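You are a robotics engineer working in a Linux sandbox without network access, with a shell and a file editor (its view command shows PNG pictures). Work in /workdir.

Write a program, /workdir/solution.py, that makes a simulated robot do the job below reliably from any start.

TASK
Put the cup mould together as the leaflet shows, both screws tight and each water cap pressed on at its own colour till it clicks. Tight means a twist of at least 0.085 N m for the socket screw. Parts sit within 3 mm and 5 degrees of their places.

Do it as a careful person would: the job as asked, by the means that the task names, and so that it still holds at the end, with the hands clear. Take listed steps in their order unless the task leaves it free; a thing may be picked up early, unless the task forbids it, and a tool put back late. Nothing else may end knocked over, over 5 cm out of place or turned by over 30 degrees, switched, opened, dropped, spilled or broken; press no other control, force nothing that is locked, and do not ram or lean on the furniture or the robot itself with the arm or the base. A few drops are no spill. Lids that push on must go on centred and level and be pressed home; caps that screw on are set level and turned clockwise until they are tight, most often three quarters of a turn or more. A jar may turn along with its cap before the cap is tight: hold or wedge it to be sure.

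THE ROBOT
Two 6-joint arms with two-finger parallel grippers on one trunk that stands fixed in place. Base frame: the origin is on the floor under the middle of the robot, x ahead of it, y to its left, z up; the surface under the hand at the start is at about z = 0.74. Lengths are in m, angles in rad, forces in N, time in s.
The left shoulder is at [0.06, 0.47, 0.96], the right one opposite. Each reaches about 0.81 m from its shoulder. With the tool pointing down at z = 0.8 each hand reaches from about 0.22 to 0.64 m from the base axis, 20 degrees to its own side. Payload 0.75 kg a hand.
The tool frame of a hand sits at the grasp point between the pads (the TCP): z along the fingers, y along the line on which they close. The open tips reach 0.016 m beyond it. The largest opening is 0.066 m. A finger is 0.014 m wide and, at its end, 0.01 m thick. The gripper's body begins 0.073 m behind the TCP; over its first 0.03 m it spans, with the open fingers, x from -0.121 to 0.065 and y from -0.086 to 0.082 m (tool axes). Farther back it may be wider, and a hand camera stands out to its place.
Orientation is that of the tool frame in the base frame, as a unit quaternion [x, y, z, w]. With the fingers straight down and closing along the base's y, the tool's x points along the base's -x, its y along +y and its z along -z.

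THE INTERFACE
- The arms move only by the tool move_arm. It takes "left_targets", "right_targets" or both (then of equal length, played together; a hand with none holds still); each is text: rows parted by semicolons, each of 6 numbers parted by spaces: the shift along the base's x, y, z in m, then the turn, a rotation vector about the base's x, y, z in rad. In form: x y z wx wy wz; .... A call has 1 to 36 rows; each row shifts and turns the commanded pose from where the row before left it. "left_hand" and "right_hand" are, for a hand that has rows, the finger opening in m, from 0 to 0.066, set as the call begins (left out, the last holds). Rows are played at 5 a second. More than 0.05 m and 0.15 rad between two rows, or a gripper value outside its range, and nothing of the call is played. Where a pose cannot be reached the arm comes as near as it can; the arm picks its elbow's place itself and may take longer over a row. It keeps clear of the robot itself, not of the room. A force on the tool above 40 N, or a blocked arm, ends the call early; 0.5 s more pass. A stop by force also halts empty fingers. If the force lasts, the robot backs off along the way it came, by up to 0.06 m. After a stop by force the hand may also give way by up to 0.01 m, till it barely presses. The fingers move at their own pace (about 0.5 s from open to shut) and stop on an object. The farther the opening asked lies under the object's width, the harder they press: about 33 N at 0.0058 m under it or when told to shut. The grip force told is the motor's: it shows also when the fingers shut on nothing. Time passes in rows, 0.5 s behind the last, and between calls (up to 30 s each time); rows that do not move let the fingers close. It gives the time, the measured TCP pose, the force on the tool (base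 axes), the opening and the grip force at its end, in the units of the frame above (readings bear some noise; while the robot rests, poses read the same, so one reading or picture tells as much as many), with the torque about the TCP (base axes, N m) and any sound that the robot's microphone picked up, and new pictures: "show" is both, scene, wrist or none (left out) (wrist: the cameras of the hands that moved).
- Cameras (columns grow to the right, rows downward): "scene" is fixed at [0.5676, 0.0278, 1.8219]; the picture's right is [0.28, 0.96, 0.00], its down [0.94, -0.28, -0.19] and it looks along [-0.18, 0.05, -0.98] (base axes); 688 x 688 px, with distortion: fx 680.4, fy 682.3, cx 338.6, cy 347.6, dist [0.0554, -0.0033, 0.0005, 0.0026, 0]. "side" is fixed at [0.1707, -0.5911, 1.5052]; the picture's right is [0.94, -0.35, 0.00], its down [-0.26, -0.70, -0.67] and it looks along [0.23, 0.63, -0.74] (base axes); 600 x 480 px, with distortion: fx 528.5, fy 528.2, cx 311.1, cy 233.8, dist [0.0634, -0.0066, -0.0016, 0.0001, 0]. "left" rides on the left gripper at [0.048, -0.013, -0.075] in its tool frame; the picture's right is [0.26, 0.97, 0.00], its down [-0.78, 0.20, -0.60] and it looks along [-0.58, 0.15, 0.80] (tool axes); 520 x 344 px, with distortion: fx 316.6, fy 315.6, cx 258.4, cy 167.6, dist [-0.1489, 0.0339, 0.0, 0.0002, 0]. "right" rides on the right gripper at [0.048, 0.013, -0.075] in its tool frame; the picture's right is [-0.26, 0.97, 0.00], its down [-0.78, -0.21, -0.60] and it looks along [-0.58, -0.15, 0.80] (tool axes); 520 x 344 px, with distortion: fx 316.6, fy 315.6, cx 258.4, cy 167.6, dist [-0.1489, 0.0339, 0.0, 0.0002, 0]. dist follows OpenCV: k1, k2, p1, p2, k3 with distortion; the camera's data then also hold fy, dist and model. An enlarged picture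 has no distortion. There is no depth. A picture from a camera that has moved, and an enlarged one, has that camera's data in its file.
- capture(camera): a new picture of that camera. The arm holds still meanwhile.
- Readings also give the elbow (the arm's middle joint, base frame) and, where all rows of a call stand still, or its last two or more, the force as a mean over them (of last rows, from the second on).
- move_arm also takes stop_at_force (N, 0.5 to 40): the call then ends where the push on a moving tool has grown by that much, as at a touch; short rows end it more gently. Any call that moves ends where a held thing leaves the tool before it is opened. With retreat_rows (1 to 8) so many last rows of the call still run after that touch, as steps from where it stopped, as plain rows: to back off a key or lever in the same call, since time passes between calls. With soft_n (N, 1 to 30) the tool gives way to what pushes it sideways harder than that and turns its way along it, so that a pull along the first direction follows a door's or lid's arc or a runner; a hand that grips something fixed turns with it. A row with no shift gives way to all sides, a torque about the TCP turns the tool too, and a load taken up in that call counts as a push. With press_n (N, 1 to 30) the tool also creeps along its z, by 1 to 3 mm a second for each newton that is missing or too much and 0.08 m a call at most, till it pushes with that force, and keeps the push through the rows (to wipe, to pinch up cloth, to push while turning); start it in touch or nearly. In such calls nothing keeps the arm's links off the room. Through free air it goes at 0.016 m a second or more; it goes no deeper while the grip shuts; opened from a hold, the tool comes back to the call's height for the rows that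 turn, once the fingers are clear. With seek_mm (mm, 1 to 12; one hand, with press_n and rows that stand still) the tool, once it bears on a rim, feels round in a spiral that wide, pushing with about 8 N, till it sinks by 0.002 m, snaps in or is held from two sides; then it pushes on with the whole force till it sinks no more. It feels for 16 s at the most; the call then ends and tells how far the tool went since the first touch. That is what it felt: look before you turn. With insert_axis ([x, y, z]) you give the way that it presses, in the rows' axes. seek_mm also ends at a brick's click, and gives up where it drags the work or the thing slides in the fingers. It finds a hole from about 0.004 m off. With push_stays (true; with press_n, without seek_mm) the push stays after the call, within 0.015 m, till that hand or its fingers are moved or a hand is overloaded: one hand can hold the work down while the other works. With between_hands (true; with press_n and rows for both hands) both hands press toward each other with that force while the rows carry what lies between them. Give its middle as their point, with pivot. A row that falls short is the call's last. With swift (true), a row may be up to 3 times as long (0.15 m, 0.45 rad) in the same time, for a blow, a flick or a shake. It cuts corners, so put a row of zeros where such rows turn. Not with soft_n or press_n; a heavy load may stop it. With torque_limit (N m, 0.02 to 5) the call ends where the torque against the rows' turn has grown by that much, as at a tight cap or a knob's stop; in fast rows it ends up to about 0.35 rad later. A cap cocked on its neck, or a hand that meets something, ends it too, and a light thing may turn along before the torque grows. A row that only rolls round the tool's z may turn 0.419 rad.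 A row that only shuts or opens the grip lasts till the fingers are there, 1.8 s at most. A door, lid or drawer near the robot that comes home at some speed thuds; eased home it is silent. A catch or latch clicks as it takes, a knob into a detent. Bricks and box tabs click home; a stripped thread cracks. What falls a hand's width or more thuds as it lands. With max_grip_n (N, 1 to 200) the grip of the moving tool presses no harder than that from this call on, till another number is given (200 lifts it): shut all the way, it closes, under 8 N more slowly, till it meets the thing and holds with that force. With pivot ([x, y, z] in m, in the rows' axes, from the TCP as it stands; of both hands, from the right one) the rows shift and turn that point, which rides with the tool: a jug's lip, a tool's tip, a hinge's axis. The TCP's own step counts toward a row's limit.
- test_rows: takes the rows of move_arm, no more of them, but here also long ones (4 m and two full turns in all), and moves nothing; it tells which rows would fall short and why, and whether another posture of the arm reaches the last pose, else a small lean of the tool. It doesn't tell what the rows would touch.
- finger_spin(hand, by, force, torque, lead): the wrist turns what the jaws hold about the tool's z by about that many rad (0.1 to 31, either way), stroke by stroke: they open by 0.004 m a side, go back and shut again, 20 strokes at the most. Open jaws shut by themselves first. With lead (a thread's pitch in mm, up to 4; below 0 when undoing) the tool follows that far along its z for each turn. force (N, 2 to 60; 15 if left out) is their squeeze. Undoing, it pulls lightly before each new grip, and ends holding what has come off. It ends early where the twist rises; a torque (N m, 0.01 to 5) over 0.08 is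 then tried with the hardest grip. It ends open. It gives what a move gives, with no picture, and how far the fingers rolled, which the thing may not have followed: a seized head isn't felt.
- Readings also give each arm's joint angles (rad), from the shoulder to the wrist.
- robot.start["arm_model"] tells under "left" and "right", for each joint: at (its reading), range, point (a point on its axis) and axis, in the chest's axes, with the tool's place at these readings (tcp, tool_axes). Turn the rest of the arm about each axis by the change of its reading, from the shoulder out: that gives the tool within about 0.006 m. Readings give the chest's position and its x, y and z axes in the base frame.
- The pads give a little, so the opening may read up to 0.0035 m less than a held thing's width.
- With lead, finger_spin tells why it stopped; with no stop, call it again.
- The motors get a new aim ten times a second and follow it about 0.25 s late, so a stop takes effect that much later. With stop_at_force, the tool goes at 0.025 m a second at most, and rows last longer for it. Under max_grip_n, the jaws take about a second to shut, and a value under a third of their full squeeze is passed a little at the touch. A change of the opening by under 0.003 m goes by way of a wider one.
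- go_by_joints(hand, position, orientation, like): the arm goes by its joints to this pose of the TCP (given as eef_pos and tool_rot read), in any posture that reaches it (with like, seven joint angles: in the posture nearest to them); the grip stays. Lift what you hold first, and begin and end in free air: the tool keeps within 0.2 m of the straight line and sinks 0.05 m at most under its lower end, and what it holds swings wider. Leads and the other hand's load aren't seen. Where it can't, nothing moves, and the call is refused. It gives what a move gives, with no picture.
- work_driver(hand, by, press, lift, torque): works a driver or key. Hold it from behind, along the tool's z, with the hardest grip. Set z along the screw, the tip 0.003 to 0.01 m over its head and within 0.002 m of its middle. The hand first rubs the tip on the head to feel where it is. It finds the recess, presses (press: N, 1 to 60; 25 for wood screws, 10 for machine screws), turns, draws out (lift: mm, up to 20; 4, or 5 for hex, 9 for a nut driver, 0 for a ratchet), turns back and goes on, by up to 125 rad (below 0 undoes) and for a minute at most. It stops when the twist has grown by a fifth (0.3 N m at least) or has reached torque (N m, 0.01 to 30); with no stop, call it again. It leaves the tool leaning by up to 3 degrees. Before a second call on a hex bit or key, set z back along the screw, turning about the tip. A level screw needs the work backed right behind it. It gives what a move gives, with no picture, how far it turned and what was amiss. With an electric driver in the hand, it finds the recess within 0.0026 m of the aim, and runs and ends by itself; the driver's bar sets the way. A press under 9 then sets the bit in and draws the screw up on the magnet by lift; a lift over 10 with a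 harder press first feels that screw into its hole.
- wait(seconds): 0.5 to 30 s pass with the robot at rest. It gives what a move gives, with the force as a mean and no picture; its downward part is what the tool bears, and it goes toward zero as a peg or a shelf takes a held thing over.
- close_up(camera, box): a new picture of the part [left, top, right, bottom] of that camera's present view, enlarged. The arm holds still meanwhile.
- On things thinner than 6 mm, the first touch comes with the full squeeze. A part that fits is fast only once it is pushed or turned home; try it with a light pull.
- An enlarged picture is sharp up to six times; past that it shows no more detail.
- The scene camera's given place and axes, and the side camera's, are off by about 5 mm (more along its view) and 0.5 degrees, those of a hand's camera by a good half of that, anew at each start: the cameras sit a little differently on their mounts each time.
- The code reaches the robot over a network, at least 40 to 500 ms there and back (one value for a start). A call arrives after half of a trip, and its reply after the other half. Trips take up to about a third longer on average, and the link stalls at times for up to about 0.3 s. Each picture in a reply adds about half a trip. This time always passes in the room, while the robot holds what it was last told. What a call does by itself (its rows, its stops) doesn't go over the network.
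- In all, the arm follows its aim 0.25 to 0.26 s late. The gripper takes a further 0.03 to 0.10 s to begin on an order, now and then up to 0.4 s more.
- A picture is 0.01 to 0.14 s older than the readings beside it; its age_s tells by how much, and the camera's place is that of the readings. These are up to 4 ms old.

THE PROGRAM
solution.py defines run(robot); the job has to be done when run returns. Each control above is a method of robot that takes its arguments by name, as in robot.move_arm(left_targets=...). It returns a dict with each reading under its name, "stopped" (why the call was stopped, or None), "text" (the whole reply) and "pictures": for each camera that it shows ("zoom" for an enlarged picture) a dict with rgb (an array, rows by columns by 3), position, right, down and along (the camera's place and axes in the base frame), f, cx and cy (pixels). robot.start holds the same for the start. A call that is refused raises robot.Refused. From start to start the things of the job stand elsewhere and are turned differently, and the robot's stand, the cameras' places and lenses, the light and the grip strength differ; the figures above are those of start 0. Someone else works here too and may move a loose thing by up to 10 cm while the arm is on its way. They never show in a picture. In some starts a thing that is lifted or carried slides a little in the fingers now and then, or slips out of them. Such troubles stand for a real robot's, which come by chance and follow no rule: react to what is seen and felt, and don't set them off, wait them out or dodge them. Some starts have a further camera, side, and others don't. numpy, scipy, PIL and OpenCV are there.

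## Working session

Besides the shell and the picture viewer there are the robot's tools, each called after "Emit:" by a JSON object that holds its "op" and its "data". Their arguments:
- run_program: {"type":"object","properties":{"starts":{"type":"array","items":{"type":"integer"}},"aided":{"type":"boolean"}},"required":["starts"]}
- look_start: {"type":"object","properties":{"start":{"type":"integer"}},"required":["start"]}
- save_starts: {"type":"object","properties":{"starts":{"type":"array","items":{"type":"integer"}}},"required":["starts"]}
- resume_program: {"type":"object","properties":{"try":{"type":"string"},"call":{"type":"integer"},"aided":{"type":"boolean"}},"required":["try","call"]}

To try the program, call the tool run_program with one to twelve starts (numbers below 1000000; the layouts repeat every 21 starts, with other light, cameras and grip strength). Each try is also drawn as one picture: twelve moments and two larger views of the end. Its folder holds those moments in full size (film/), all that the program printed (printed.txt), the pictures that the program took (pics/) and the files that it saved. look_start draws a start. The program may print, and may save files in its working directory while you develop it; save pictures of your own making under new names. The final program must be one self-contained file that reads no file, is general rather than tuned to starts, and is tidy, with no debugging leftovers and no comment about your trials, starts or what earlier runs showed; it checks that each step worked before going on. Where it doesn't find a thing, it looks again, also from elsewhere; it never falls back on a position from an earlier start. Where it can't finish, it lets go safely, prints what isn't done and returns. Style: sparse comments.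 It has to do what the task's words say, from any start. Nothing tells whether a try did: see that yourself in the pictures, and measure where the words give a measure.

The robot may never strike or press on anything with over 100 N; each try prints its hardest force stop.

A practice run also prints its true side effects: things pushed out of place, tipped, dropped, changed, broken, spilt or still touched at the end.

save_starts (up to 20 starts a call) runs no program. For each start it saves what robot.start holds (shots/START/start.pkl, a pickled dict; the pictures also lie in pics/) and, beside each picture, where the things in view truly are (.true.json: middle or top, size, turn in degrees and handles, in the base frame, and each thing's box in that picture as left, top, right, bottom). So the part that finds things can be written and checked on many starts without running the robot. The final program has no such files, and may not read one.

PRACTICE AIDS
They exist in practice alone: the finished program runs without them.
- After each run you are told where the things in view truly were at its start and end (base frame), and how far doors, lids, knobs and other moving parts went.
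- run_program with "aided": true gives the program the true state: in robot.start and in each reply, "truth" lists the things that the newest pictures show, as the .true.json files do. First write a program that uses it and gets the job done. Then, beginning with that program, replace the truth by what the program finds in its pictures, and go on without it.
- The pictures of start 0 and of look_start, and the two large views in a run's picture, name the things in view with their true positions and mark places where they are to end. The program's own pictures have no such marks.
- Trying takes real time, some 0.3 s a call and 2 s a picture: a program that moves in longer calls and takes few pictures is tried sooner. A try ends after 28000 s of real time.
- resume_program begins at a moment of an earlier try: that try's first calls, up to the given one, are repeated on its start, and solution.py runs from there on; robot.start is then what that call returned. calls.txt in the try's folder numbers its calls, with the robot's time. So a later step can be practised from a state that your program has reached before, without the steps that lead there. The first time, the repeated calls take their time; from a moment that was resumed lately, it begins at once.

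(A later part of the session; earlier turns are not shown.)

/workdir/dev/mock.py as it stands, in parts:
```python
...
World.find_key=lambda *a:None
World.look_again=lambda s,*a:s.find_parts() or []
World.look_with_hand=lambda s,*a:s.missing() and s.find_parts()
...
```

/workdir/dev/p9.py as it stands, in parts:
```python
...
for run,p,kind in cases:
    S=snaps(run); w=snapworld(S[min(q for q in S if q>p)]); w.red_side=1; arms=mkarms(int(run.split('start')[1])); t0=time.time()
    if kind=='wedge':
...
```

```bash
cd /workdir && cat src/plan.py src/order.py
```

```text
# For each kind: its width where it is held, the heights over its foot at which the fingertips may end,
# and the top of the band on which they bear (mm).
HOLD = {"core": (30, [22.5], 30), "ring": (38, [2.5], 9), "pillar": (12, [29, 41], 68), "stripper": (52, [2.5], 10),
        "cavity": (52, [12, 16], 28), "insert": (18, [29.8], 38), "runner": (52, [3], 14), "screw": (10, [16, 18.5], 23.5),
        "bush": (24, [15.5], 24.3), "collar": (48, [2.8], 10.8), "red cap": (22, [6], 17.5), "blue cap": (22, [6], 17.5),
        "head": (10, [18.7], 23.5)}
# A plate can also be held by the web between its two big holes.
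WEB = {"stripper": 21.4, "cavity": 22.6, "runner": 41.7}
PAD = np.array([(-6.1, 0, 0), (-0.9, 0, 15.3), (9.1, 0, 15.3), (12.1, 0, 0)]) * MM
LEANS = np.radians([0, 8, 15, 22, 29, 36, 41, 46, 50, 54])
LOOK_BACK = 0.055


def block_points(*sections, step):
    """Points on the skin of a body given by its sections, (y, x0, x1, z0, z1) in mm."""
    sections, P = np.array(sections, float), []
    ys = np.linspace(*sections[[0, -1], 0], 2 + int(np.ptp(sections[:, 0]) / step))
    for y in ys:
        x0, x1, z0, z1 = (np.interp(y, sections[:, 0], c) for c in sections.T[1:])
        xs, zs = (np.linspace(a, b, 2 + int((b - a) / step)) for a, b in ((x0, x1), (z0, z1)))
        P += [(x, y, z) for x in xs for z in zs if x in (x0, x1) or z in (z0, z1) or y in ys[[0, -1]]]
    return np.array(P) * MM


@lru_cache
def hand_points(side, opening, step=7):
    """Points on the hand's skin, in the tool frame: rail, camera, bracket with its strut, wrist and fingers."""
    camera = 13 if side == "right" else -13
    P = [block_points((-84, -21, 21, -104, -75), (-25, -32, 32, -104, -75), (25, -32, 32, -104, -75),
                      (84, -21, 21, -104, -75), step=step),
         block_points((camera - 12, 32, 66, -99, -74), (camera + 12, 32, 66, -99, -74), step=step),
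         block_points((-28, -120, -56, -138, -95), (28, -120, -56, -138, -95), step=1.5 * step),
         block_points((-15, -56, -32, -120, -95), (15, -56, -32, -120, -95), step=step),
         block_points((-33, -36, 36, -235, -104), (33, -36, 36, -235, -104), step=2 * step)]
    sections = np.array([(15.3, -0.9, 9.1, 0, 2.5), (-38, -19, 20, 4.5, 25), (-50, -28, 29, 6, 25), (-75, -24, 24, 6, 26)])
    for z in np.r_[15.3:-8:-0.4 * step, -10:-75:-step]:
        x0, x1, y0, y1 = (np.interp(-z, -sections[:, 0], c) for c in sections.T[1:])
        P.append(np.array([(x, s * (opening / MM / 2 + y), z) for x in np.linspace(x0, x1, 4) for y in (y0, y1)
                           for s in (1, -1)]) * MM)
    return np.vstack(P)


Hold = namedtuple("Hold", "cost lean tool width openings")


def holds(kind):
    """The ways to hold a part, each with the tool's pose in the part's frame."""
    width, heights, top = HOLD[kind]
    plate = kind in PLATES
    styles = [(0.5 * k, 0, width, height, (14, 9, 6), LEANS) for k, height in enumerate(heights)]
    if plate:
        styles.append((30, np.pi / 2, WEB[kind], top - 7, (10,), LEANS[:5]))
    out = []
    for cost, heading, width, height, margins, leans in styles:
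        for lean, shift in product(leans, (0,) if plate else (0, -0.002, 0.002, -0.0035, 0.0035)):
            R = tool_rot(0, lean)
            T = pose(R, [shift - R[0] @ PINCH, 0, height * MM - (PAD @ R[2]).min()])
            x, _, z = apply(T, PAD[::-1]).T
            bearing = top * MM - np.interp(0, np.maximum.accumulate(x), z)
            if bearing > 0.0028:
                out.append(Hold(cost + 5 * lean ** 2 + (shift / 0.0022) ** 2 + (0.004 / bearing) ** 2, lean,
                                pose(rz(heading)) @ T, width * MM, [(width + m) * MM for m in margins]))
    return out


def hold_at(cost, lean, x, z, width):
    R = tool_rot(0, lean)
    return Hold(cost, lean, pose(R, np.array([x, 0, z]) * MM - R @ PINCH), width * MM, [(width + m) * MM for m in (14, 9, 6)])


@lru_cache
def loose_holds(kind):
    """All manner of ways to hold a round part, across it or from end to end, so as to lay it down anew."""
    profile, out = SHAPES[kind][0].profile / MM, []
    radii, heights = profile[:profile[:, 1].argmax() + 1].T
    radius = partial(np.interp, xp=heights + 1e-6 * np.arange(len(heights)), fp=radii, left=0, right=0)
    for low, high, taper in zip(heights, heights[1:], np.abs(np.diff(radii))):
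        if high - low > 5 + 4 * taper:
            stations = np.linspace(low + 2.5, high - 2.5, min(int((high - low) / 8) + 1, 4)) if high - low > 8 else [(low + high) / 2]
            for z, lean, depth in product(stations, np.radians(np.arange(-180, 180, 12)), (-1, 1.5)):
                hold = hold_at(0.3 * (1.5 - depth) + 8 / radius(z) + taper, lean, depth * np.sin(lean), z, 2 * radius(z))
                P = apply(hold.tool, hand_points("left", hold.width + 0.0015, 3)) / MM
                if (np.hypot(*P[:, :2].T) > radius(P[:, 2])).all():
                    out.append(hold)
    if radii[0] == 0 and heights[-1] < 56:
        for side, depth in product((1, -1), (-1, 1.5)):
            hold = hold_at(6, 0, 0, -depth, heights[-1])
            out.append(hold._replace(tool=pose(rot((side * np.pi / 2, 0, 0)), heights[-1] / 2 * MM * UP) @ hold.tool,
                                     openings=[min(opening, OPEN) for opening in hold.openings]))
    if kind == "screw":
        # Close behind a wall, the very corners of the pads can still nip its head.
        for lean, tilt, corner in product(np.radians(np.arange(12, 55, 6)), (-0.35, 0, 0.35), (0.0085, 0.01)):
            R = rot((tilt, 0, 0)) @ tool_rot(0, lean)
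            out.append(Hold(5000 * corner - 30, lean, pose(R, 0.0208 * UP - R @ (corner, 0, 0.014)), 0.0105, [0.019, 0.016]))
    return out


def set_downs(kind):
    """The postures in which a part may be set down, each with a cost."""
    rests = [] if kind in (*PLATES, "ring", "collar") else [T for T in SHAPES[kind][0].rests() if T[2, 2] > -0.3]
    return [(0, np.eye(4))] + [(20, pose(rz(yaw)) @ T) for T in rests for yaw in np.arange(6) * np.pi / 3]


HOLDS = {kind: holds(kind) for kind in HOLD}
HOLDS["key"] = [hold_at(5 * lean ** 2, lean, 1.5, KEY - 10, 16) for lean in np.radians(np.arange(0, 67, 6))]
END_HOLDS = [hold_at(0, lean, -27, KEY - 10, 16) for lean in np.radians([48, 54, 60])]


def yaw_of(T):
    return np.arctan2(T[1, 0], T[0, 0])


def upright(yaw, foot):
    return pose(rz(yaw), foot)


CELL, FAR, UNIT = 0.003, 0.018, 0.00015
CORNER, CELLS = np.array([0.1, -0.75, TABLE - 0.006]), (270, 500, 92)


def in_units(gaps):
    return (np.clip(gaps, -FAR, FAR) / UNIT).round().astype(np.int8)


@lru_cache(60)
def imprint(solid, place):
    T = np.reshape(place, (4, 4))
    P = apply(T, solid.skin)
    lo, hi = (np.clip((p - CORNER) / CELL, 0, CELLS).astype(int) for p in (P.min(0) - FAR, P.max(0) + FAR + CELL))
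    box = tuple(map(slice, lo, hi))
    cells = CORNER + CELL * np.mgrid[box].reshape(3, -1).T
    return box, in_units(solid.gap(apply(inv(T), cells)).reshape(hi - lo))


class Room:
    """How far each place over the table lies from the nearest thing, up to FAR."""

    def __init__(self, bodies):
        self.bodies = bodies
        self.field = np.empty(CELLS, np.int8)
        self.field[:] = in_units(CORNER[2] - TABLE + CELL * np.arange(CELLS[2]))
        for solids, T in bodies:
            for box, gaps in (imprint(s, tuple(T.flat)) for s in solids):
                np.minimum(self.field[box], gaps, out=self.field[box])

    def gap(self, P):
        return UNIT * map_coordinates(self.field, np.moveaxis((P - CORNER) / CELL, -1, 0), float, order=1, mode="nearest")

    def rise(self, kind, foot):
        """How far a part must be lifted to pass over what stands near it."""
        reach = np.linalg.norm(SHAPES[kind][0].hi[:2]) + 0.03
        P = np.vstack([apply(T, s.skin) for solids, T in self.bodies for s in solids if solids is not SHAPES["leaflet"]])
        return max(P[np.hypot(*(P - foot)[:, :2].T) < reach, 2].max(initial=0) + 0.01 - foot[2], 0.025)


# `turn` is about the part's own axis. The empty hand comes or goes by `back` along its fingers;
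# `way` is the lift and the way back with the part.
Stance = namedtuple("Stance", "cost turn opening back way")
Plan = namedtuple("Plan", "cost arm hold take put")
NO_STANCE = Stance(np.inf, np.eye(4), OPEN, 0, (0, 0))
NO_PLAN = Plan(np.inf, None, None, None, None)
LOW_WAYS = [(0.005, 0.06), (0.02, 0.06), (0.005, 0.1), (0.02, 0.1), (0.005, 0.14)]


def strain(arm, poses):
    """A cost for an elbow that is nearly straight and a wrist that is little bent or far rolled."""
    q = arm.joints(poses)
    cost = (np.maximum(0.95 - q[..., 2], 0) / 0.3) ** 2 + (np.maximum(0.55 - q[..., 4], 0) / 0.2) ** 2 + q[..., 5] ** 2 / 3
    return np.where(arm.reaches(poses), cost, np.inf)


def crowding(room, P):
    """A cost for how near points come to things or, less so, to the table; infinite where they touch."""
    height, gaps = P[..., 2] - TABLE, room.gap(P)
    table = np.where(gaps > height - 0.0002, 0.003, 0)
    nearest = (gaps + table).min(-1)
    cost = np.maximum(0.01 / np.maximum(nearest + 0.001, 1e-4) - 0.6, 0) ** 2
    return np.where((nearest > 0.0004) & (height.min(-1) > 0.0012), cost, np.inf)


def good_enough(choices, rate):
    """The cost and the best of the choices, which are rated in turn till one is good; later ones cost more."""
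    best = (np.inf, choices[0])
    for k, choice in enumerate(choices):
        if best[0] > 1.5 * k + 0.5 or k == 0:
            best = min(best, (rate(choice) + 1.5 * k, choice), key=first)
    return best


def turns(kind, T, mould):
    """The turns about a part's own axis that make no matter, with a cost for each."""
    if kind == "key":
        offs = np.radians(np.tile(np.arange(-21, 22, 7), 2))
        return offs + np.repeat([0, np.pi], 7), 20 * offs ** 2
    if kind in PLATES:
        return np.array([0, np.pi]), 0
    return (yaw_of(mould) - yaw_of(T)) * (abs(T[2, 2]) > 0.99) + np.radians(np.arange(0, 360, 7.5)), 0


class Stances:
    """The ways for one hand to take a part from T, or to put it there."""

    def __init__(self, room, arm, kind, T, taking, holds=None):
        self.room, self.arm, self.kind, self.holds, self.known = room, arm, kind, holds or HOLDS[kind], {}
        rise = room.rise(kind, T[:3, 3])
        self.ways = [(rise, 0.0)] + (LOW_WAYS if taking else [])
        angles, extra = turns(kind, T, room.bodies[0][1])
        self.turns = np.array([pose(rz(a)) for a in angles])
        tools = T @ self.turns @ np.array([h.tool for h in self.holds])[:, None]
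        costs = extra + 40 * tools[..., 2, 1] ** 2 + [[3 * arm.mishaps[kind, hold.lean]] for hold in self.holds]
        high = tools.copy()
        high[..., 2, 3] = TRAVEL + 0.03
        fit = (tools[..., 2, 2] < -0.38) & (np.abs(tools[..., 2, 1]) < 0.55) & (arm.joints(high)[..., 4] > LOWEST[4])
        costs[~fit], T = np.inf, tools[fit]
        costs[fit] += strain(arm, np.array([T, raised(T, 0.025 if taking else rise), backed(T, LOOK_BACK)])).max(0)
        self.tools, self.costs, self.bounds = tools, costs, costs.copy()
        for h, hold in enumerate(self.holds):
            fit = costs[h] < np.inf
            if fit.any():
                P = apply_each(tools[h, fit], hand_points(arm.side, hold.openings[-1], 30))
                self.bounds[h, fit] += crowding(room, P)

    def best(self, h):
        """The best stance with hold h."""
        if h not in self.known:
            best = NO_STANCE
            for y in np.argsort(self.bounds[h])[:12]:
                if self.bounds[h, y] < best.cost - 0.5:
                    best = min(best, self.closely(h, y, best.cost - self.costs[h, y]), key=first)
            self.known[h] = best
        return self.known[h]

    def least(self):
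        """The cost of the best hold and stance."""
        costs, best = np.array([hold.cost for hold in self.holds]), np.inf
        bounds = costs + self.bounds.min(1)
        for h in np.argsort(bounds):
            if bounds[h] < 0.8 * best - 1:
                best = min(best, costs[h] + self.best(h).cost)
        return best

    def rate(self, poses, P):
        poses = np.array(poses)
        return crowding(self.room, apply_each(poses, P).reshape(-1, 3)) if self.arm.reaches(poses).all() else np.inf

    def closely(self, h, y, limit):
        arm, hold, tool = self.arm, self.holds[h], self.tools[h, y]
        skin = apply(inv(hold.tool), np.vstack([s.skin for s in SHAPES[self.kind]]))

        def loaded(way):
            poses = arm.way_up(tool, *way)
            free = len(spaced(way[0])) - 1
            part = self.room.gap(apply_each(np.array(poses[free:]), skin)).min()
            return self.rate(poses[1:], hand_points(arm.side, hold.width)) if part > 0.0025 else np.inf

        near = [backed(tool, d) for d in (0, 0.012, 0.03)]
        cost, opening = good_enough(hold.openings, lambda o: self.rate(near, hand_points(arm.side, o)))
        if cost >= limit:
            return NO_STANCE
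        far, back = good_enough((LOOK_BACK, 0.1, 0.14),
                                lambda d: self.rate(arm.way_up(tool, 0, d)[3:], hand_points(arm.side, opening)))
        if far >= limit:
            return NO_STANCE
        out, way = good_enough(self.ways, loaded)
        return Stance(self.costs[h, y] + max(cost, far, out), self.turns[y], opening, back, way)


def carry(takes, puts, best=NO_PLAN):
    """The best plan that joins the two, if it beats the one given."""
    bounds = np.array([hold.cost for hold in takes.holds]) + takes.bounds.min(1) + 1.5 * puts.bounds.min(1)
    for h in np.argsort(bounds):
        if bounds[h] < 0.85 * best.cost - 0.5 and takes.best(h).cost < np.inf:
            hold, take, put = takes.holds[h], takes.best(h), puts.best(h)
            best = min(best, Plan(hold.cost + take.cost + 1.5 * put.cost, takes.arm, hold, take, put), key=first)
    return best


def stroke(room, arm, hold, foot, step, least, most):
    """The cost and the falling headings of the best stroke about the upright through foot; its sizes are in degrees."""
    yaws, best = np.radians(np.arange(360, -360, -step)), (np.inf, None)
    tools = np.array([upright(yaw, foot) for yaw in yaws]) @ hold.tool
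    strains = strain(arm, np.array([tools, raised(tools, 0.02)])).max(0)
    fit = strains < 4
    if fit.any():
        P = hand_points(arm.side, hold.openings[0], 14)
        fit[fit] = room.gap(apply_each(tools[fit], P[P[:, 2] < 0])).min(1) > 0.005
    for n in range(round(least / step), round(most / step) + 1, 2):
        for i in np.flatnonzero(np.convolve(fit, np.ones(n + 1), "valid") > n):
            best = min(best, (hold.cost + 300 / (n * step) + strains[i:i + n + 1].mean(), yaws[i:i + n + 1]), key=first)
    return best


# In the leaflet's order: the part, its places (mm, the mould's axes), the height of its foot there,
# and the height at which it meets a rim on the way down.
Step = namedtuple("Step", "kind places foot rim")
STEPS = [Step("core", [(30, 0), (-30, 0)], 12, 32),
         Step("ring", [(30, 0), (-30, 0)], 32, 54),
         Step("pillar", [(72, 0), (-72, 0)], 12, 32),
         Step("stripper", [(0, 0)], 32, 82),
         Step("cavity", [(0, 0)], 42, 82),
         Step("insert", [(30, 0), (-30, 0)], 42, 70),
         Step("runner", [(0, 0)], 70, 82),
         Step("screw", [(57, 17), (-57, -17)], 70, 84),
         Step("bush", [(0, 0)], 70.5, 84),
         Step("collar", [(0, 0)], 84, 96),
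         Step("red cap", [(112, -36)], 12, 28),
         Step("blue cap", [(-112, -36)], 12, 28)]
STAGE = {step.kind: k for k, step in enumerate(STEPS)}
SCREW_HOME, SCREW = 0.066, 0.024
DETOUR = 30
Move = namedtuple("Move", "thing plan goal final")


class Planner:
    """Chooses the next move: a part into the mould, or to a handier spot on the table."""

    def __init__(self, world, arms):
        self.world, self.arms, self.times, self.laid = world, arms, {}, []
        feet = np.vstack([apply(t.T, s.skin) for t in world.things if t.kind != "leaflet" for s in t.solids])
        self.table = ConvexHull(feet[:, :2]).equations

    def waiting(self, kind=None):
        return [t for t in self.world.things if t.loose and not t.placed and kind in (None, t.kind)]

    def goals(self, kind):
        """The places for this kind that are still empty."""
        step, side = STEPS[STAGE[kind]], (self.world.red_side if "cap" in kind else 1, 1)
        goals = [self.world.one("base").T @ pose(p=np.r_[np.multiply(place, side), step.foot] * MM) for place in step.places]
        filled = [t.T[:2, 3] for t in self.world.things if t.placed and t.kind == kind]
        return [G for G in goals if all(np.linalg.norm(p - G[:2, 3]) > 0.01 for p in filled)]

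    def foreseen(self, stage, *but):
        """The bodies as they will stand when that step begins."""
        stay = [t.body for t in self.world.things if t not in but and (t.placed or STAGE.get(t.kind, stage) >= stage)]
        return stay + [(SHAPES[step.kind], G) for step in STEPS[:stage] for G in self.goals(step.kind)]

    def stances(self, bodies, kind, T, taking):
        room = Room(bodies)
        return [Stances(room, arm, kind, T, taking) for arm in self.arms]

    def take_cost(self, thing, bodies):
        return min(s.least() for s in self.stances(bodies, thing.kind, thing.T, True))

    def time_for(self, thing, stage):
        """The step at which the part is best picked up: the growing mould may bar the way to it later."""
        if thing not in self.times:
            own = STAGE[thing.kind]
            costs = {own: self.take_cost(thing, self.foreseen(own, thing))}
            if costs[own] > DETOUR:
                for k in range(own - 1, stage - 1, -1):
                    costs[k] = DETOUR + self.take_cost(thing, self.foreseen(k, thing))
            self.times[thing] = min(costs, key=costs.get)
            log("   time for", thing.kind, {k: round(c) if c < 1e9 else c for k, c in costs.items()}) if len(costs) > 1 else 0  #D
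        return self.times[thing]

    def direct(self, thing, goal, bodies):
        """The best plan to carry the part to its goal, and the cost of doing so directly or by a detour."""
        takes, puts = self.stances(bodies, thing.kind, thing.T, True), self.stances(bodies, thing.kind, goal, False)
        plan = NO_PLAN
        for pair in zip(takes, puts):
            plan = carry(*pair, plan)
        if plan.cost < DETOUR:
            return plan, plan.cost
        return plan, min(plan.cost, DETOUR + min(s.least() for s in takes) + 1.5 * min(s.least() for s in puts))

    def spots(self, kind, bodies, arms, distance=0.54):
        """Free places on the table, those first that are roomy and handy for these arms."""
        if kind == "key":
            return [upright(yaw, p) for p in self.world.rack_holes() for yaw in np.arange(6) * np.pi / 6]
        points = np.array([(x, y, TABLE) for x in np.arange(*AREA[:, 0], 0.02) for y in np.arange(*AREA[:, 1], 0.02)])
        yaws = np.radians(np.arange(0, 180, 30)) if kind in PLATES else [0]
        poses = np.array([upright(yaw, p) for p in points for yaw in yaws])
        skin = SHAPES[kind][0].skin
        P = apply_each(poses, skin[::1 + len(skin) // 60])
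        inside = np.all([(P[..., :2] @ side[:2]).max(1) < -side[2] for side in self.table], 0)
        poses, clear = poses[inside], gap(P[inside], bodies, 0.08).min(1)
        costs = ((0.08 - clear) / 0.025) ** 2
        for arm in arms:
            d = (poses[:, :3, 3] - SHOULDER[arm.side]) * (1, 1, 0)
            costs += ((np.linalg.norm(d, axis=1) - distance) / 0.09) ** 2
            if kind in PLATES:
                costs += 2 * (1 - ((d * poses[:, :3, 0]).sum(1) ** 2 / (d * d).sum(1)))
        out = []
        for T in poses[np.argsort(costs)][clear[np.argsort(costs)] > 0.012]:
            if all(np.linalg.norm((T - U)[:3, 3]) > 0.035 or abs(wrap(yaw_of(T) - yaw_of(U))) > 0.6 for U in out):
                out.append(T)
                if len(out) == 12:
                    break
        return out

    def detour(self, thing, goal):
        """The best move to a spot from which the part can be taken to its goal when its time comes."""
        kind, best, least = thing.kind, None, np.inf
        now, then = self.world.bodies(thing), self.foreseen(STAGE[kind], thing)
        room, later = Room(now), Room(then)
        for takes, puts in product(self.stances(now, kind, thing.T, True), self.stances(then, kind, goal, False)):
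            bound = takes.least() + 1.5 * puts.least()
            for spot in self.spots(kind, now, (takes.arm, puts.arm)) if bound < least else ():
                if bound + 4 < least:
                    plan = carry(takes, Stances(room, takes.arm, kind, spot, False))
                    if plan.cost < least:
                        cost = plan.cost + carry(Stances(later, puts.arm, kind, spot, True), puts).cost
                        if cost < least:
                            best, least = Move(thing, plan, spot, False), cost
        return best

    def lay_anew(self, thing):
        """A move that sets a round part down, by any hold that will do, where the usual holds can take it."""
        kind, bodies, best, least = thing.kind, self.world.bodies(thing), None, np.inf
        room, holds = Room(bodies), loose_holds(kind)
        for arm in self.arms:
            takes = Stances(room, arm, kind, thing.T, True, holds)
            bound = takes.least()
            for (extra, posture), spot in product(set_downs(kind), self.spots(kind, bodies, [arm], 0.44)[:8]):
                if bound + extra + 10 < least:
                    T = spot @ posture
                    then = extra + Stances(room, arm, kind, T, True).least()
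                    if bound + then < least:
                        plan = carry(takes, Stances(room, arm, kind, T, False, holds))
                        if plan.cost + then < least:
                            best, least = Move(thing, plan, T, False), plan.cost + then
        return best

    def aside(self, thing):
        moves = (self.detour(thing, goal) for goal in self.goals(thing.kind))
        return next((move for move in moves if move), None)

    def next_move(self, stage):
        kind = STEPS[stage].kind
        for thing in self.waiting():
            if thing.kind != kind and self.time_for(thing, stage) <= stage:
                self.times[thing] = STAGE[thing.kind]
                move = self.aside(thing)
                if move:
                    return move
        things, goals, options = self.waiting(kind), self.goals(kind), []
        for (i, thing), (j, goal) in product(enumerate(things), enumerate(goals)):
            plan, cost = self.direct(thing, goal, self.world.bodies(thing))
            then = 0
            if cost < np.inf and len(things) == len(goals) == 2:
                then = self.direct(things[1 - i], goals[1 - j], [*self.world.bodies(*things), (thing.solids, goal)])[1]
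            options.append((cost + min(then, 500), cost, Move(thing, plan, goal, True)))
        for _, cost, move in sorted(options, key=first):
            if move.thing.round and cost > (2 if move.thing.fallen else 4) * DETOUR and move.thing not in self.laid:
                self.laid.append(move.thing)
                move = self.lay_anew(move.thing) or move
                if not move.final:
                    return move
            detour = self.detour(move.thing, move.goal) if cost < move.plan.cost else None
            if detour or move.plan.cost < np.inf:
                return detour or move
        for thing, other in product(things, self.waiting()):
            if 0 < np.linalg.norm(other.middle - thing.middle) < 0.15:
                move = self.take_cost(thing, self.world.bodies(thing, other)) < np.inf and self.aside(other)
                if move:
                    return move
        raise Trouble(f"no way to reach the {kind}" if things else f"the {kind} is not in sight")

    def refuge(self, arm):
        """A stance and a spot for setting down what the hand holds."""
        kind, bodies = arm.load.kind, self.world.bodies(arm.load)
        room, found = Room(bodies), []
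        for (extra, posture), (k, spot) in product(set_downs(kind), enumerate(self.spots(kind, bodies, [arm]))):
            stance = Stances(room, arm, kind, spot @ posture, False, [arm.hold]).best(0)
            found.append((stance.cost + extra + 0.3 * k, stance, spot @ posture))
        if not found or min(found, key=first)[0] == np.inf:
            raise Trouble(f"no room to set the {kind} down")
        return min(found, key=first)[1:]

    def strokes(self, screw):
        """The arm, hold and falling headings that give the longest stroke with a good bite on the screw's head."""
        room, foot = Room(self.world.bodies(screw)), [*screw.T[:2, 3], TABLE + SCREW_HOME]
        found = [(*stroke(room, arm, hold, foot, 7.5, 45, 180), arm, hold) for arm, hold in product(self.arms, HOLDS["head"])]
        cost, yaws, arm, hold = min(found, key=first)
        if cost == np.inf:
            raise Trouble("no way to turn the screw")
        return arm, hold, yaws

    def key_stroke(self, arm, hold, screw):
        room = Room(self.world.bodies(self.world.one("key")))
        return stroke(room, arm, hold, [*screw.T[:2, 3], TABLE + SCREW_HOME + SCREW], 2.5, 70, 110)

    def key_plans(self, screws):
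        """The plan to take the key from its holder and, if the other hand must work it, the plan to take it over."""
        key, best = self.world.one("key"), (np.inf,)
        room = Room(self.world.bodies(key))
        for arm, other in (self.arms, self.arms[::-1]):
            takes = Stances(room, arm, "key", key.T, True)
            ends = Stances(room, other, "key", key.T, True, END_HOLDS)
            for h, hold in enumerate(takes.holds):
                cost = sum(self.key_stroke(arm, hold, screw)[0] for screw in screws)
                if cost < best[0]:
                    take = takes.best(h)
                    best = min(best, (cost + take.cost, Plan(0, arm, hold, take, take), None), key=first)
                for e, end in enumerate(END_HOLDS):
                    fetch = ends.best(e)
                    if hold.lean + end.lean > 1.75 and cost + fetch.cost + DETOUR < best[0]:
                        best = (cost + fetch.cost + DETOUR, Plan(0, other, end, fetch, fetch), (arm, hold))
        if best[0] == np.inf:
            raise Trouble("no way to work the key")
        return best[1:]

    def meeting(self, giver, taker, hold):
        """The key's pose, in the giver's terms, in which the two hands meet at most ease."""
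        heading, height = -np.sign(SHOULDER[giver.side][1]) * np.pi / 2, TRAVEL + 0.036 - giver.hold.tool[2, 3]
        places = grid((X, 0.1, 0.025), (Y, 0.1, 0.025)) + (0.38, 0, height)
        poses = np.array([upright(heading + turn, p) for p in places for turn in (-0.3, -0.15, 0, 0.15, 0.3)])
        tools = ((giver, poses @ giver.hold.tool), (taker, poses @ HALF_TURN @ hold.tool))
        return poses[sum(strain(arm, T) + strain(arm, backed(T, LOOK_BACK)) for arm, T in tools).argmin()]
```

```bash
cd /workdir && export OMP_NUM_THREADS=1 OPENBLAS_NUM_THREADS=1 && sed -i "s/S\[min(q for q in S if q>p)\]/S[min([q for q in S if q>p] or [max(S)])]/" dev/p9.py && sed -i "s/World.look_again=lambda s,\*a:s.find_parts()$/World.look_again=lambda s,*a:s.find_parts() or []/" dev/mock2.py && (time timeout 500 python3 dev/mock.py 16 > my/m16.txt 2>&1; tail -12 my/m16.txt) & 
cd /workdir && export OMP_NUM_THREADS=1 OPENBLAS_NUM_THREADS=1 && sleep 2 && (time timeout 500 python3 dev/mock.py 9 60 130 201 260 > my/m9.txt 2>&1; tail -22 my/m9.txt); wait
```

```text
[366 p110 641s 36r 36c] NOTE pecks screw runner 1
[422 p129 756s 41r 42c] NOTE pecks screw runner 1
[528 p146 984s 43r 44c] NOTE seated 1470.0
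[605 p159 1170s 45r 45c] NOTE seated 1500.0
[642 p171 1242s 48r 49c] NOTE pecks key screw 1
[653 p171 1265s 49r 49c] NOTE twist 0.3 48.0
[677 p180 1321s 51r 51c] NOTE pecks key screw 1
[688 p180 1343s 51r 52c] NOTE twist 0.3 48.0
[716 p189 1398s 52r 53c] NOTE pecks key holder 1
[842, 1631.0000000000011, 1797894378.7186313, 224]
[89 p29 181s 14r 14c] TROUBLE the left arm was stopped: mock
[186 p56 348s 19r 20c] TROUBLE the left arm was stopped: mock
[366 p106 642s 34r 34c] TROUBLE the left arm was stopped: mock
[460 p137 806s 45r 45c] NOTE pecks screw runner 1
[494 p150 873s 49r 49c] NOTE pecks screw runner 1
[578 p164 1072s 52r 52c] NOTE seated 1500.0
[683 p181 1292s 55r 54c] NOTE seated 1500.0
[712 p193 1350s 60r 60c] NOTE pecks key screw 1
[723 p193 1372s 60r 60c] NOTE twist 0.3 48.0
[754 p202 1433s 63r 63c] NOTE pecks key screw 1
[765 p202 1456s 63r 63c] NOTE twist 0.3 48.0
[793 p211 1511s 65r 65c] NOTE pecks key holder 1
[918, 1741.4000000000042, 1797894380.0742924, 246]
real	0m57.980s
user	0m56.018s
sys	0m1.087s

real	1m11.440s
user	1m9.403s
sys	0m0.951s
```

```bash
cd /workdir && cat src/fitter.py src/scout.py
```

```text
PECKS = 24
COARSE = np.array([0.002, 0.002, 0.001, 0.03, 0.03, 0.03])
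SNUG = np.array([0.001, 0.001, 0.0008, 0.02, 0.02, 0.03])
FINE = np.array([0.0005, 0.0005, 0.0015, 0.012, 0.012, 0.05])


class Fitter(Scout):
    """Takes things up and puts them in their places."""

    wanted = None

    def take(self, thing, plan):
        arm, kind, hold, stance = plan.arm, thing.kind, plan.hold, plan.take
        turn, giver = stance.turn, self.other(arm)

        def part():
            return thing.T @ turn

        self.travel(arm, arm.way_up(backed(part() @ hold.tool, LOOK_BACK), 0, stance.back - LOOK_BACK), stance.opening)
        arm.opening, arm.retreat = stance.opening, (0, stance.back - LOOK_BACK)
        self.look_at(arm, thing)
        arm.line(backed(part() @ hold.tool, 0.02), 0.012)
        arm.retreat = (0, stance.back - 0.02)
        self.look_at(arm, thing, 6)
        tool = part() @ hold.tool
        arm.retreat = (0, stance.back)
        self.close_in(arm, tool, COARSE if hold.width > 0.015 and stance.cost < 5 else SNUG)
        log("   at grasp", (small_motion(arm.tool() @ inv(tool), apply(tool, PINCH)) * 1e3).round(1))  #D
        arm.relax(0)
        log("   gripped", arm.width, arm.read("gripper_force"), (small_motion(arm.tool() @ inv(tool), apply(tool, PINCH)) * 1e3).round(1))  #D
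        if not -0.0045 < arm.width - hold.width < 0.002:
            raise Trouble(f"the fingers missed the {kind}")
        grip = inv(hold.tool)
        grip[[0, 2], 3] = (inv(arm.tool()) @ part())[[0, 2], 3]
        arm.load, arm.hold, arm.grip, arm.retreat, arm.shown = thing, hold, grip, stance.way, 1.0
        arm.first_grip = grip  #D
        if giver.load is thing:
            self.let_go(giver, stance, arm.held())
            self.withdraw(giver)
        self.withdraw(arm)
        log("   lifted", arm.width, arm.read("contact_force"))  #D
        arm.check_grip(arm.view())

    def close_in(self, arm, tool, slack):
        """Brings the open fingers round a part; in a tight place they come down where there is most room."""
        pinch, P = apply(tool, PINCH), hand_points(arm.side, arm.opening, 4)
        P = apply_each(np.array([tool, backed(tool, 0.006)]), P[P[:, 2] > -0.02]).reshape(-1, 3)
        shifts = grid((tool[:3, 0], 0.0041, 0.001), (tool[:3, 1], 0.0021, 0.001))
        room = gap(P + shifts[:, None], self.world.bodies(), 0.004).min(1)
        beside = pose(p=shifts[(room - 0.2 * np.linalg.norm(shifts, axis=1)).argmax()]) @ tool
        log("   room", round(room[len(room) // 2] * 1e3, 1), round(room.max() * 1e3, 1), ((beside - tool)[:3, 3] * 1e3).round(1))  #D
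        for attempt in range(3):
            if attempt or room[len(room) // 2] < 0.0035:
                arm.line(backed(beside, 0.014), 0.005, free=not attempt)
                arm.settle(backed(beside, 0.014), pinch, SNUG * (1, 1, 2, 1, 1, 1), 5)
            arm.line(backed(beside, 0.003), 0.005)
            if any(arm.settle(tool, pinch, widen * slack, 4) for widen in (1, 1.5, 2 + 0.7 * attempt)):
                return
            log("NOTE not settled", (small_motion(arm.tool() @ inv(tool), pinch) * 1e3).round(1))  #D
        raise Trouble("the fingers do not get round the part")

    def withdraw(self, arm):
        """Leaves by the way that was planned, gently at first."""
        way = arm.way_up(arm.tool(), *arm.retreat)
        if len(way) > 1:
            gentle = [T for A, B in zip(way, way[1:3]) for T in straight(A, B, 0.005)]
            arm.go(gentle + way[3:], free=False)
        arm.retreat = (0, 0)

    def off(self, arm, goal):  #D
        x = small_motion(inv(goal) @ arm.held(), np.zeros(3))  #D
        return np.r_[x[:3] * 1e3, np.degrees(x[3:])].round(2)  #D

    def let_go(self, arm, stance, T):
        arm.load.T, arm.load, arm.retreat = T, None, (0, stance.back)
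        arm.relax()
        arm.set_fingers(stance.opening)
        arm.line(backed(arm.tool(), 0.04), 0.008, free=False)
        arm.retreat = (0, stance.back - 0.04)

    def stand(self, arm, stance, spot):
        """Sets the part down on the table."""
        thing, T = arm.load, spot @ stance.turn

        def height():
            return (arm.held() - T)[2, 3]

        def look():
            view = arm.view()
            arm.check_grip(view)
            arm.locate(view, self.world.bodies(thing, self.world.one("leaflet")), [thing.body], doubt=0.001)

        self.travel(arm, arm.way_up(raised(T, 0.016) @ inv(arm.grip)))
        look()
        for _ in range(4):
            arm.settle(raised(T, 0.004) @ inv(arm.grip), T[:3, 3], np.array([0.003, 0.003, 0.0015, 0.012, 0.012, 0.05]), 8)
            T[:2, 3] = arm.held()[:2, 3]
            for _ in range(4):
                if height() > 0.0004:
                    arm.line(raised(arm.tool(), -0.0003 - height()), 0.002, free=False)
                    log("   lowered", self.off(arm, T), arm.read("contact_force"))  #D
            look()
            log("   standing", self.off(arm, T))  #D
            if height() < 0.002 and (thing.fallen or arm.held()[2, 2] > np.cos(0.04)):
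                break
        x = small_motion(arm.held() @ inv(T), T[:3, 3]) * (1, 1, 0, 0, 0, 1)
        self.let_go(arm, stance, motion(x, T[:3, 3]) @ T)
        self.look_at(arm, thing)
        self.withdraw(arm)

    def aim_at(self, arm, mouth, slack, tries=4):
        """Holds the load over the mouth, on the line along which the shoulder will lower it."""
        point = mouth[:3, 3]
        for height in (0.003, None):
            height = height or max(arm.held()[2, 3] - point[2], 0.001)
            arm.settle(pose(p=height * arm.slant(point)) @ mouth @ inv(arm.grip), point, slack, tries)
        log("   ready", self.off(arm, mouth), (((arm.held()[:3, 3] - point) - arm.slant(point) * (arm.held()[2, 3] - point[2]))[:2] * 1e3).round(2))  #D

    def lower(self, arm, seat):
        """Lowers the load toward its seat for as long as it goes."""
        before = np.inf
        while 0.001 < (arm.held() - seat)[2, 3] < before - 0.003:
            before = (arm.held() - seat)[2, 3]
            arm.line(raised(seat, max(before - 0.011, 0)) @ inv(arm.grip), 0.003, free=False)
            log("   down", self.off(arm, seat), arm.read("contact_force"))  #D

    def peck(self, arm, target, mouth, then):
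        """Sets the tip of a thin thing on the mouth of its hole again and again, till it sinks in.

        The other hand watches, keeping clear of the poses that the thing is then to take."""
        point, unseen = mouth[:3, 3], 0
        arm.line(raised(mouth, 0.009) @ inv(arm.grip), 0.005)
        posts = self.posts(arm, point, [T @ inv(arm.grip) for T in then])
        self.watch(arm, target, point, posts)
        log("   hovering", self.off(arm, mouth))  #D
        for attempt in range(PECKS):
            self.aim_at(arm, mouth, FINE * (0.8, 0.8, 0.7, 1.5, 1.5, 0.6))
            arm.dip(point, arm.held()[2, 3] - point[2] + 0.003)
            log("   dipped", self.off(arm, mouth), arm.read("contact_force"))  #D
            unseen = 0 if self.watch(arm, target, point, posts) else unseen + 1
            x, y, z = arm.held()[:3, 3] - point
            log("   pecked", self.off(arm, mouth))  #D
            if not unseen and z < -0.0016 and np.hypot(x, y) < (0.0035 if z < -0.004 else 0.002):
                log("NOTE pecks", arm.load.kind, target.kind, attempt + 1)  #D
                return
            for _ in range(3):
                if arm.held()[2, 3] < point[2] + 0.0012:
                    arm.dip(point, arm.held()[2, 3] - point[2] - 0.003)
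            if unseen > 2:
                break
        raise Trouble(f"the {arm.load.kind} does not go into its hole")

    def fit(self, arm, stance, goal):
        """Puts the part into the mould: it is rubbed round the rim till it sinks, and then pressed home."""
        thing, base = arm.load, self.world.one("base")
        step, plate, cap = STEPS[STAGE[thing.kind]], thing.kind in PLATES, "cap" in thing.kind
        rim = (step.rim - step.foot) * MM
        host = base if plate or cap else self.world.top()
        half_turns = round((yaw_of(host.T) - yaw_of(base.T)) / np.pi)
        level = upright(yaw_of(base.T) + np.pi * half_turns, [*base.T[:2, 3], host.T[2, 3]])
        place = inv(level) @ goal @ stance.turn
        slack = FINE * (1, 1, 1, 1, 1, 0.12) * 1.5 if plate else FINE
        clicks = arm.clicks

        def seat(height=0.0):
            return raised(host.T @ place, height)

        def off():
            return (arm.held() - seat())[:3, 3]

        def height():
            return off()[2] + 0.05 * plate * abs(arm.held()[2, 0])

        def rub_in():
            anew = True
            for attempt in range(12):
                if anew:
                    arm.line(seat(rim + 0.005) @ inv(arm.grip), 0.005, free=attempt == 0)
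                    self.sight(arm)
                    log("   hover", self.off(arm, seat()))  #D
                    self.aim_at(arm, seat(rim), slack, 3)
                    arm.dip(seat(rim)[:3, 3], off()[2] - rim + 0.0005)
                    log("   touch", self.off(arm, seat()), arm.read("contact_force"))  #D
                arm.rub(arm.held()[:3, 3], 6 + attempt % 3, 0.001 + 0.0004 * min(attempt, 6), -off() * (1, 1, 0))
                log("   rubbed", self.off(arm, seat()), arm.read("contact_force"))  #D
                self.sight(arm)
                log("   now at", self.off(arm, seat()))  #D
                if height() < rim - 0.004 and np.hypot(*off()[:2]) < 0.007:
                    log("NOTE slow fit", thing.kind, attempt) if attempt > 2 else 0  #D
                    return
                anew = attempt % 3 == 2 or arm.held()[2, 2] < np.cos(0.035)
            raise Trouble(f"the {thing.kind} does not go in")

        def press_home():
            for push in (6, 10, 14, 18, 22, 26) if cap else (6, 9, 12):
                self.lower(arm, seat())
                arm.rub(arm.held()[:3, 3], push, 0.00017 * min(push - 6, 6), -off() * (1, 1, 0) * (push > 6))
                log("   pressed", push, self.off(arm, seat()), arm.read("contact_force"))  #D
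                self.sight(arm)
                log("   sits", self.off(arm, seat()))  #D
                if arm.clicks > clicks if cap else height() < 0.0015 + 0.0001 * (push - 6):
                    return True
                if cap and push > 6 and height() > 0.0035:
                    break
            return False

        self.travel(arm, arm.way_up(seat(max(stance.way[0], rim + 0.014)) @ inv(arm.grip)))
        self.sight(arm)
        arm.retreat, home = (stance.way[0], 0), False
        try:
            if thing.kind == "screw":
                self.peck(arm, host, seat(rim), [seat()])
                self.lower(arm, seat(0.001))
                self.park(self.other(arm))
            else:
                for _ in range(5 if cap else 1):
                    if not home:
                        rub_in()
                        home = press_home()
        except Trouble:
            if not arm.lost_load():
                raise
        self.let_go(arm, stance, arm.held())
        self.confirm(arm, thing, seat(), home)
        self.withdraw(arm)

    def confirm(self, arm, thing, seat, pressed):
        """Checks in a picture that the part which was let go sits in its place."""
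        view = self.sight(arm, thing)
        others, fits = [*self.world.bodies(thing), arm.own_fingers()], []
        for T in (seat,) if pressed else (seat, raised(seat, (thing.T - seat)[2, 3]), thing.T):
            D, share, _ = align(view, [(thing.solids, T)], others, T[:3, 3], [0.0005, 0.0005, 0.004, 0.01, 0.01, 0.005],
                                (12, 8, 6, 4, 3, 2, 2))
            fits.append((share, D @ T))
        share, T = max(fits, key=first)
        log("   placed", thing.kind, pressed, round(share, 2), (small_motion(T @ inv(seat), seat[:3, 3]) * 1e3).round(1))  #D
        if share < (0.3 if pressed else 0.42):
            raise Trouble(f"the {thing.kind} is not in its place")
        x, y, z = (T - seat)[:3, 3]
        thing.placed = pressed or "cap" not in thing.kind and max(np.hypot(x, y), z) < 0.0022
        thing.T, self.wanted = seat if thing.placed else T, None
        if not thing.placed:
            raise Trouble(f"the {thing.kind} does not go home")


PARKING = (0.92, 1.5, -1.4)
ROBOT_STAND = [slab(400, 1600, 700, 845, at=(-5, 0))]
STAR = np.vstack([np.eye(3), -np.eye(3)])
ROUGH = np.array([0.001, 0.001, 0.001, 1e-4, 1e-4, 1e-4])


def cloud(arm, poses):
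    """Points on the forearm, the hand and its load, in all these poses."""
    P = [hand_points(arm.side, OPEN, 20)]
    if arm.load:
        P += [apply(arm.grip, s.skin[::4]) for s in arm.load.solids]
    forearms = [np.linspace(*chain(arm.side, q)[1][2:4], 13) for q in ik(arm.side, np.array(poses))]
    return np.vstack([*apply_each(np.array(poses), np.vstack(P)), *(np.vstack(forearms)[:, None] + 0.04 * STAR)])


def well_apart(vantages, count):
    """The poses of those vantages that, between them, fix a point best."""
    sights = [(T, (np.eye(3) - np.outer(ray, ray) / (ray @ ray)) / (ray @ ray)) for T, ray in vantages]
    groups = combinations(sights[::1 + len(sights) // (24 if count > 2 else 200)], min(count, len(sights)))
    return [T for T, _ in min(groups, key=lambda g: np.trace(np.linalg.inv(sum(s for _, s in g) + 0.1 * np.eye(3))))]


class Scout:
    """Moves both arms about the table, and looks with them."""

    def __init__(self, robot):
        self.robot = robot
        self.world = World(robot)
        self.arms = [Arm(robot, side) for side in ("left", "right")]
        self.out = list(self.arms)

    def other(self, arm):
        return self.arms[1 - self.arms.index(arm)]

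    def clearance(self, arm, poses):
        P, other = cloud(arm, poses), self.other(arm)
        beside = cKDTree(cloud(other, [other.tool()])).query(P)[0].min() - 0.015
        return min(gap(P, self.world.bodies(arm.load)).min(), beside)

    def route(self, arm, T):
        """A way up to travelling height and across to T that is within reach and clear of things."""
        up = arm.way_up(arm.tool())
        roll = arm.joints(up[-1])[5]
        up += [up[-1] @ pose(rz(-np.sign(roll) * turn)) for turn in np.arange(0.12, abs(roll) - 2.5, 0.12)]
        a, b = arm.polar(up[-1]), arm.polar(T)
        choices = [[]] + [[np.r_[c[0], r, c[2:]] for c in (a, b)] for r in (0.5, 0.43, 0.36)]
        choices += [[np.r_[(a[0] + b[0]) / 2, 0.3, a[2], (a[3] + b[3]) / 2, 0]]]
        choices += [[np.r_[c[0], r, c[2] + rise, c[3], 0] for c in (a, b)] for r, rise in ((0.4, 0), (0.27, 0.03))]
        least = min(0.012, self.clearance(arm, [up[-1], T]) - 0.002)
        for via in choices:
            across = np.array(arm.sweep(a, *via, b))
            if arm.reaches(across[:-1]).all() and self.clearance(arm, across) > least:
                return up[1:] + list(across[:-1]) + [T]
            log("   barred", a.round(2), b.round(2), arm.reaches(across[:-1]).mean().round(2), arm.joints(across)[:, 4].min().round(2), round(self.clearance(arm, across), 3), round(least, 3))  #D
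        raise Trouble(f"no way for the {arm.side} arm")

    def travel(self, arm, way, opening=None):
        """Goes to the upper end of the way, and down it."""
        other = self.other(arm)
        if other in self.out and not other.load:
            self.park(other)
        self.out = [arm] + [other] * (other in self.out)
        arm.go(self.route(arm, way[-1]) + way[-2::-1], opening)

    def park(self, arm, bearing=PARKING[0]):
        arm.go(self.route(arm, arm.folded(bearing)))
        self.out = [a for a in self.out if a is not arm] + [arm] * (bearing < 0)

    def clear_view(self):
        """Parks each arm where it hides least of the table from the scene camera."""
        eye = np.array(self.robot.start["pictures"]["scene"]["position"])
        for arm in sorted(self.arms, key=lambda a: a not in self.out):
            bearing = min(PARKING, key=lambda b: arm.shadow(arm.folded(b), eye) + 0.02 * PARKING.index(b))
            if arm in self.out or bearing != PARKING[0]:
                self.park(arm, bearing)

    def lookout(self, arm, point, turn, lean, distance=None):
        """A pose at travelling height from which the hand's camera looks at the point, or as near as it gets."""
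        bearing = np.arctan2(*(point - SHOULDER[arm.side])[1::-1])
        R = tool_rot(bearing + turn, lean)
        eye, along = R @ arm.mount[:3, 3], R @ rot((0, 0.1, 0)) @ arm.mount[:3, 2]
        distance = distance or np.hypot(*along[:2]) * (point[2] - TRAVEL - eye[2]) / along[2]
        return arm.ascent(pose(R, [*(point - eye)[:2] - distance * along[:2] / np.hypot(*along[:2]), TRAVEL]), 0)[0]

    def calibrate(self, arm):
        world, views = self.world, []
        centre = world.one("base").middle
        own = min((t.middle for t in world.things if t.loose), key=lambda p: abs(p[1] - 0.8 * SHOULDER[arm.side][1]))
        for point, turn, lean in ((own, 0, 0), (centre, 0, 0.05), (centre, 0.7, 0.15), (centre, -0.7, 0.15), (centre, 0, 0.4)):
            T = self.lookout(arm, point, turn, lean)
            if arm.reaches(T):
                self.travel(arm, [T], OPEN)
                views.append(arm.view())
        arm.calibrate_mount(views)
        bodies = world.bodies(world.one("leaflet"))
        shares = [arm.locate(view, bodies, doubt=0.0003) for view in views[1:] + views[:1]]
        if sum(share > 0.55 for share in shares) < 2:
            raise Trouble(f"the {arm.side} hand's camera does not find the mould")
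        for view in views:
            view.T = arm.tool(view.q) @ arm.mount
            world.look_with_hand(view, arm.own_fingers(view.q))

    def look_round(self, place, turn=0.0):
        """Looks at what stands round this place on the table with a hand's camera."""
        point, options = np.r_[place[:2], TABLE], []
        for arm, lean in product(self.arms, (0.3, 0.5, 0.7, 0.9)):
            T = self.lookout(arm, point, turn, lean)
            if arm.reaches(T) and self.clearance(arm, [T]) > 0.02:
                x, y, z = apply(inv(T @ arm.mount), point)
                options.append((np.hypot(x / z, y / z + 0.1) + 0.2 * lean + 0.2 * (arm not in self.out), arm, T))
        if options:
            _, arm, T = min(options, key=first)
            self.travel(arm, [T], OPEN)
            view = arm.view()
            arm.locate(view, self.world.bodies(self.world.one("leaflet")), doubt=0.001)
            self.world.look_with_hand(view, arm.own_fingers())

    def look_from_above(self):
        self.clear_view()
        return self.world.look_again("scene")

    def search(self, places=()):
        """Looks for the missing parts: at the likely places, then from the scene camera, then all over the table."""
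        def look(how, *where):
            known = world.things[:]
            changes = how(*where) if world.missing() else ()
            for thing in [t for t in world.things if t not in known and t.kind in world.upset and t.round]:
                self.examine(thing, True)
            return changes

        world = self.world
        for place in places:
            look(self.look_round, place)
        for place, kind in product([*look(self.look_from_above), *places[:1]] if world.upset else (), sorted(world.upset)):
            if kind in world.missing() and kind not in PLATES:
                foot = np.r_[place[:2], TABLE]
                level = heights(foot, [t.body for t in world.things if t.kind == "base" or t.kind in PLATES])
                world.things.append(Thing(kind, pose(p=foot + level * UP)))
                self.examine(world.things[-1], False)
        for turn, place in product((0.8, -0.8), places):
            look(self.look_round, place, turn)
        for k, y in enumerate(np.arange(-0.45, 0.5, 0.18)):
            for x in (0.33, 0.5, 0.65)[::(-1) ** k]:
                look(self.look_round, (x, y))

    def examine(self, thing, seen):
        """Makes sure, in enlarged pictures from several sides, of a part that may have fallen over."""
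        world, point, looks = self.world, thing.middle, []
        found = [(arm, list(self.vantages(arm, point, [self.other(arm).folded(PARKING[0])], thing))) for arm in self.arms]
        arm, vantages = max(found, key=lambda f: len(f[1]) + 5 * (f[0] in self.out))
        for post in well_apart(vantages, 3):
            self.travel(arm, [post], OPEN)
            view = arm.view()
            arm.locate(view, world.bodies(thing, world.one("leaflet")), doubt=0.001)
            near = arm.enlarge(view, point, 0.16)
            near.white = table_colour(view, [arm.own_fingers(), *world.bodies()])
            looks.append((near, arm.own_fingers()))
            keep("examine", CALLS[3], thing.kind, thing.T.copy(), arm.own_fingers()[1], arm.width, near.white, near)  #D
        score, T = world.best_posture(thing, looks) if looks else (seen, thing.T)
        log("NOTE examined", thing.kind, seen, round(score, 2), Thing(thing.kind, T).middle, T[:3, 2].round(2))  #D
        tell_truth(thing.kind)  #D
        world.things.remove(thing)
        if score > 0.34 and not world.taken(thing.kind, T):
            world.things.append(Thing(thing.kind, T))
        elif seen:
            world.not_there.append(thing)

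    def look_at(self, arm, thing, reach=9):
        """Sets a standing part's place right from the hand's picture."""
        world, view = self.world, arm.view()
        others = world.bodies(thing, world.one("leaflet"))
        arm.locate(view, [*others, thing.body], doubt=0.001)
        others += [arm.own_fingers(), self.other(arm).own_fingers()]
        T = slide(view, thing.solids, thing.T, others, reach, 0.004 if self.other(arm).load is thing else 1e-6)
        score = match(view, thing.solids, T, others)[0]
        log("   seen", thing.kind, round(score, 2), ((T - thing.T)[:3, 3] * 1e3).round(1))  #D
        if score < 0.36:
            world.not_there.append(Thing(thing.kind, thing.T))
            raise Trouble(f"the {thing.kind} is not where it was")
        thing.T = T

    def sight(self, arm, but=None):
        """Takes a picture at the mould, and from it the places of the hand, its load and the top plate."""
        view, things = arm.view(), self.world.things
        if arm.load:
            arm.check_grip(view)
        fixed = [t for t in things if t is not but and (t.placed or t.kind in ("base", "rack", "holder"))]
        hiding = [t.body for t in things if t.kind != "leaflet" and t not in fixed]
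        arm.locate(view, [t.body for t in fixed], [*hiding, self.other(arm).own_fingers()])
        top = self.world.top()
        if top.loose and top is not but:
            others = [*self.world.bodies(top), arm.own_fingers()]
            D, seen, _ = align(view, [top.body], others, top.T[:3, 3], [4e-4, 4e-4, 1e-6, 1e-6, 1e-6, 0.002], (3, 2, 2))
            if seen > 0.6:
                top.T = D @ top.T
            log("   top", round(seen, 2), ((top.T - self.world.one("base").T)[:2, 3] * 1e3).round(2))  #D
        return view

    def vantages(self, arm, point, poses, but=None):
        """The poses, clear of the other hand in these poses, from which the point shows; each with its line of sight."""
        other = self.other(arm)
        taken, bodies = cKDTree(cloud(other, poses)), self.world.bodies(other.load, but)
        screens = [*bodies, other.own_fingers(), (ROBOT_STAND, np.eye(4))]
        for turn, lean, distance in product(np.linspace(-1.2, 1.2, 9), (0.2, 0.45, 0.7, 0.9), (0.15, 0.22, 0.28, 0.34, 0.42)):
            T = self.lookout(arm, point, turn, lean, distance)
            eye, (x, y, z) = (T @ arm.mount)[:3, 3], apply(inv(T @ arm.mount), point)
            if abs(x) < 0.25 * z and -0.4 * z < y < 0.15 * z and strain(arm, T) < 5:
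                P, marks = cloud(arm, [T]), point + np.outer((0.002, 0.015), UP)
                if taken.query(P)[0].min() > 0.04 and gap(P, bodies).min() > 0.02:
                    if not hidden(marks, eye, [*screens, (fingers(OPEN, 3.0), T)]).any():
                        yield T, point - eye

    def posts(self, arm, point, poses):
        """Two vantages from which the other hand sees where something is."""
        found = list(self.vantages(self.other(arm), point, [*poses, *arm.way_up(arm.tool(), *arm.retreat)]))
        log("   posts", len(found), [((T @ self.other(arm).mount)[:3, 3] - point).round(2) for T in well_apart(found, 2)])  #D
        return well_apart(found, 2)

    def watch(self, arm, target, point, posts):
        """Measures, with the other hand's camera, how the load stands to the target at the point; False if unseen."""
        helper, thing, world, looks = self.other(arm), arm.load, self.world, []
        arm.feel_load()
        thing.T = arm.held()
        for post in posts:
            if np.linalg.norm((helper.tool() - post)[:3, 3]) > 0.01:
                self.travel(helper, [post], OPEN)
            view, hands = helper.view(), [arm.own_fingers(), helper.own_fingers()]
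            helper.locate(view, world.bodies(thing, world.one("leaflet")), [thing.body, *hands], 0.0005)
            near = helper.enlarge(view, (point + thing.T[:3, 3]) / 2 + 0.01 * UP, 0.065)
            D, seen, _ = pinpoint(near, [target.body], [*world.bodies(target), *hands], point, np.diag(ROUGH) ** 2)
            log("   target", round(seen, 2), (small_motion(D, point)[:3] * 1e3).round(2))  #D
            if seen > 0.3:
                view.T, near.T = inv(D) @ view.T, inv(D) @ near.T
            looks += [(picture, [*world.bodies(thing), *hands]) for picture in (view, near)[thing.kind != "key":]]
            keep("watch", CALLS[3], target.kind, target.T.copy(), thing.kind, thing.T.copy(), None, arm.own_fingers()[1], arm.width, view, near)  #D
        thing.T, score = track(looks, *thing.body) if looks else (thing.T, 1.0)
        arm.grip = inv(arm.tool()) @ thing.T
        posts.reverse()
        return score > 0.3
```

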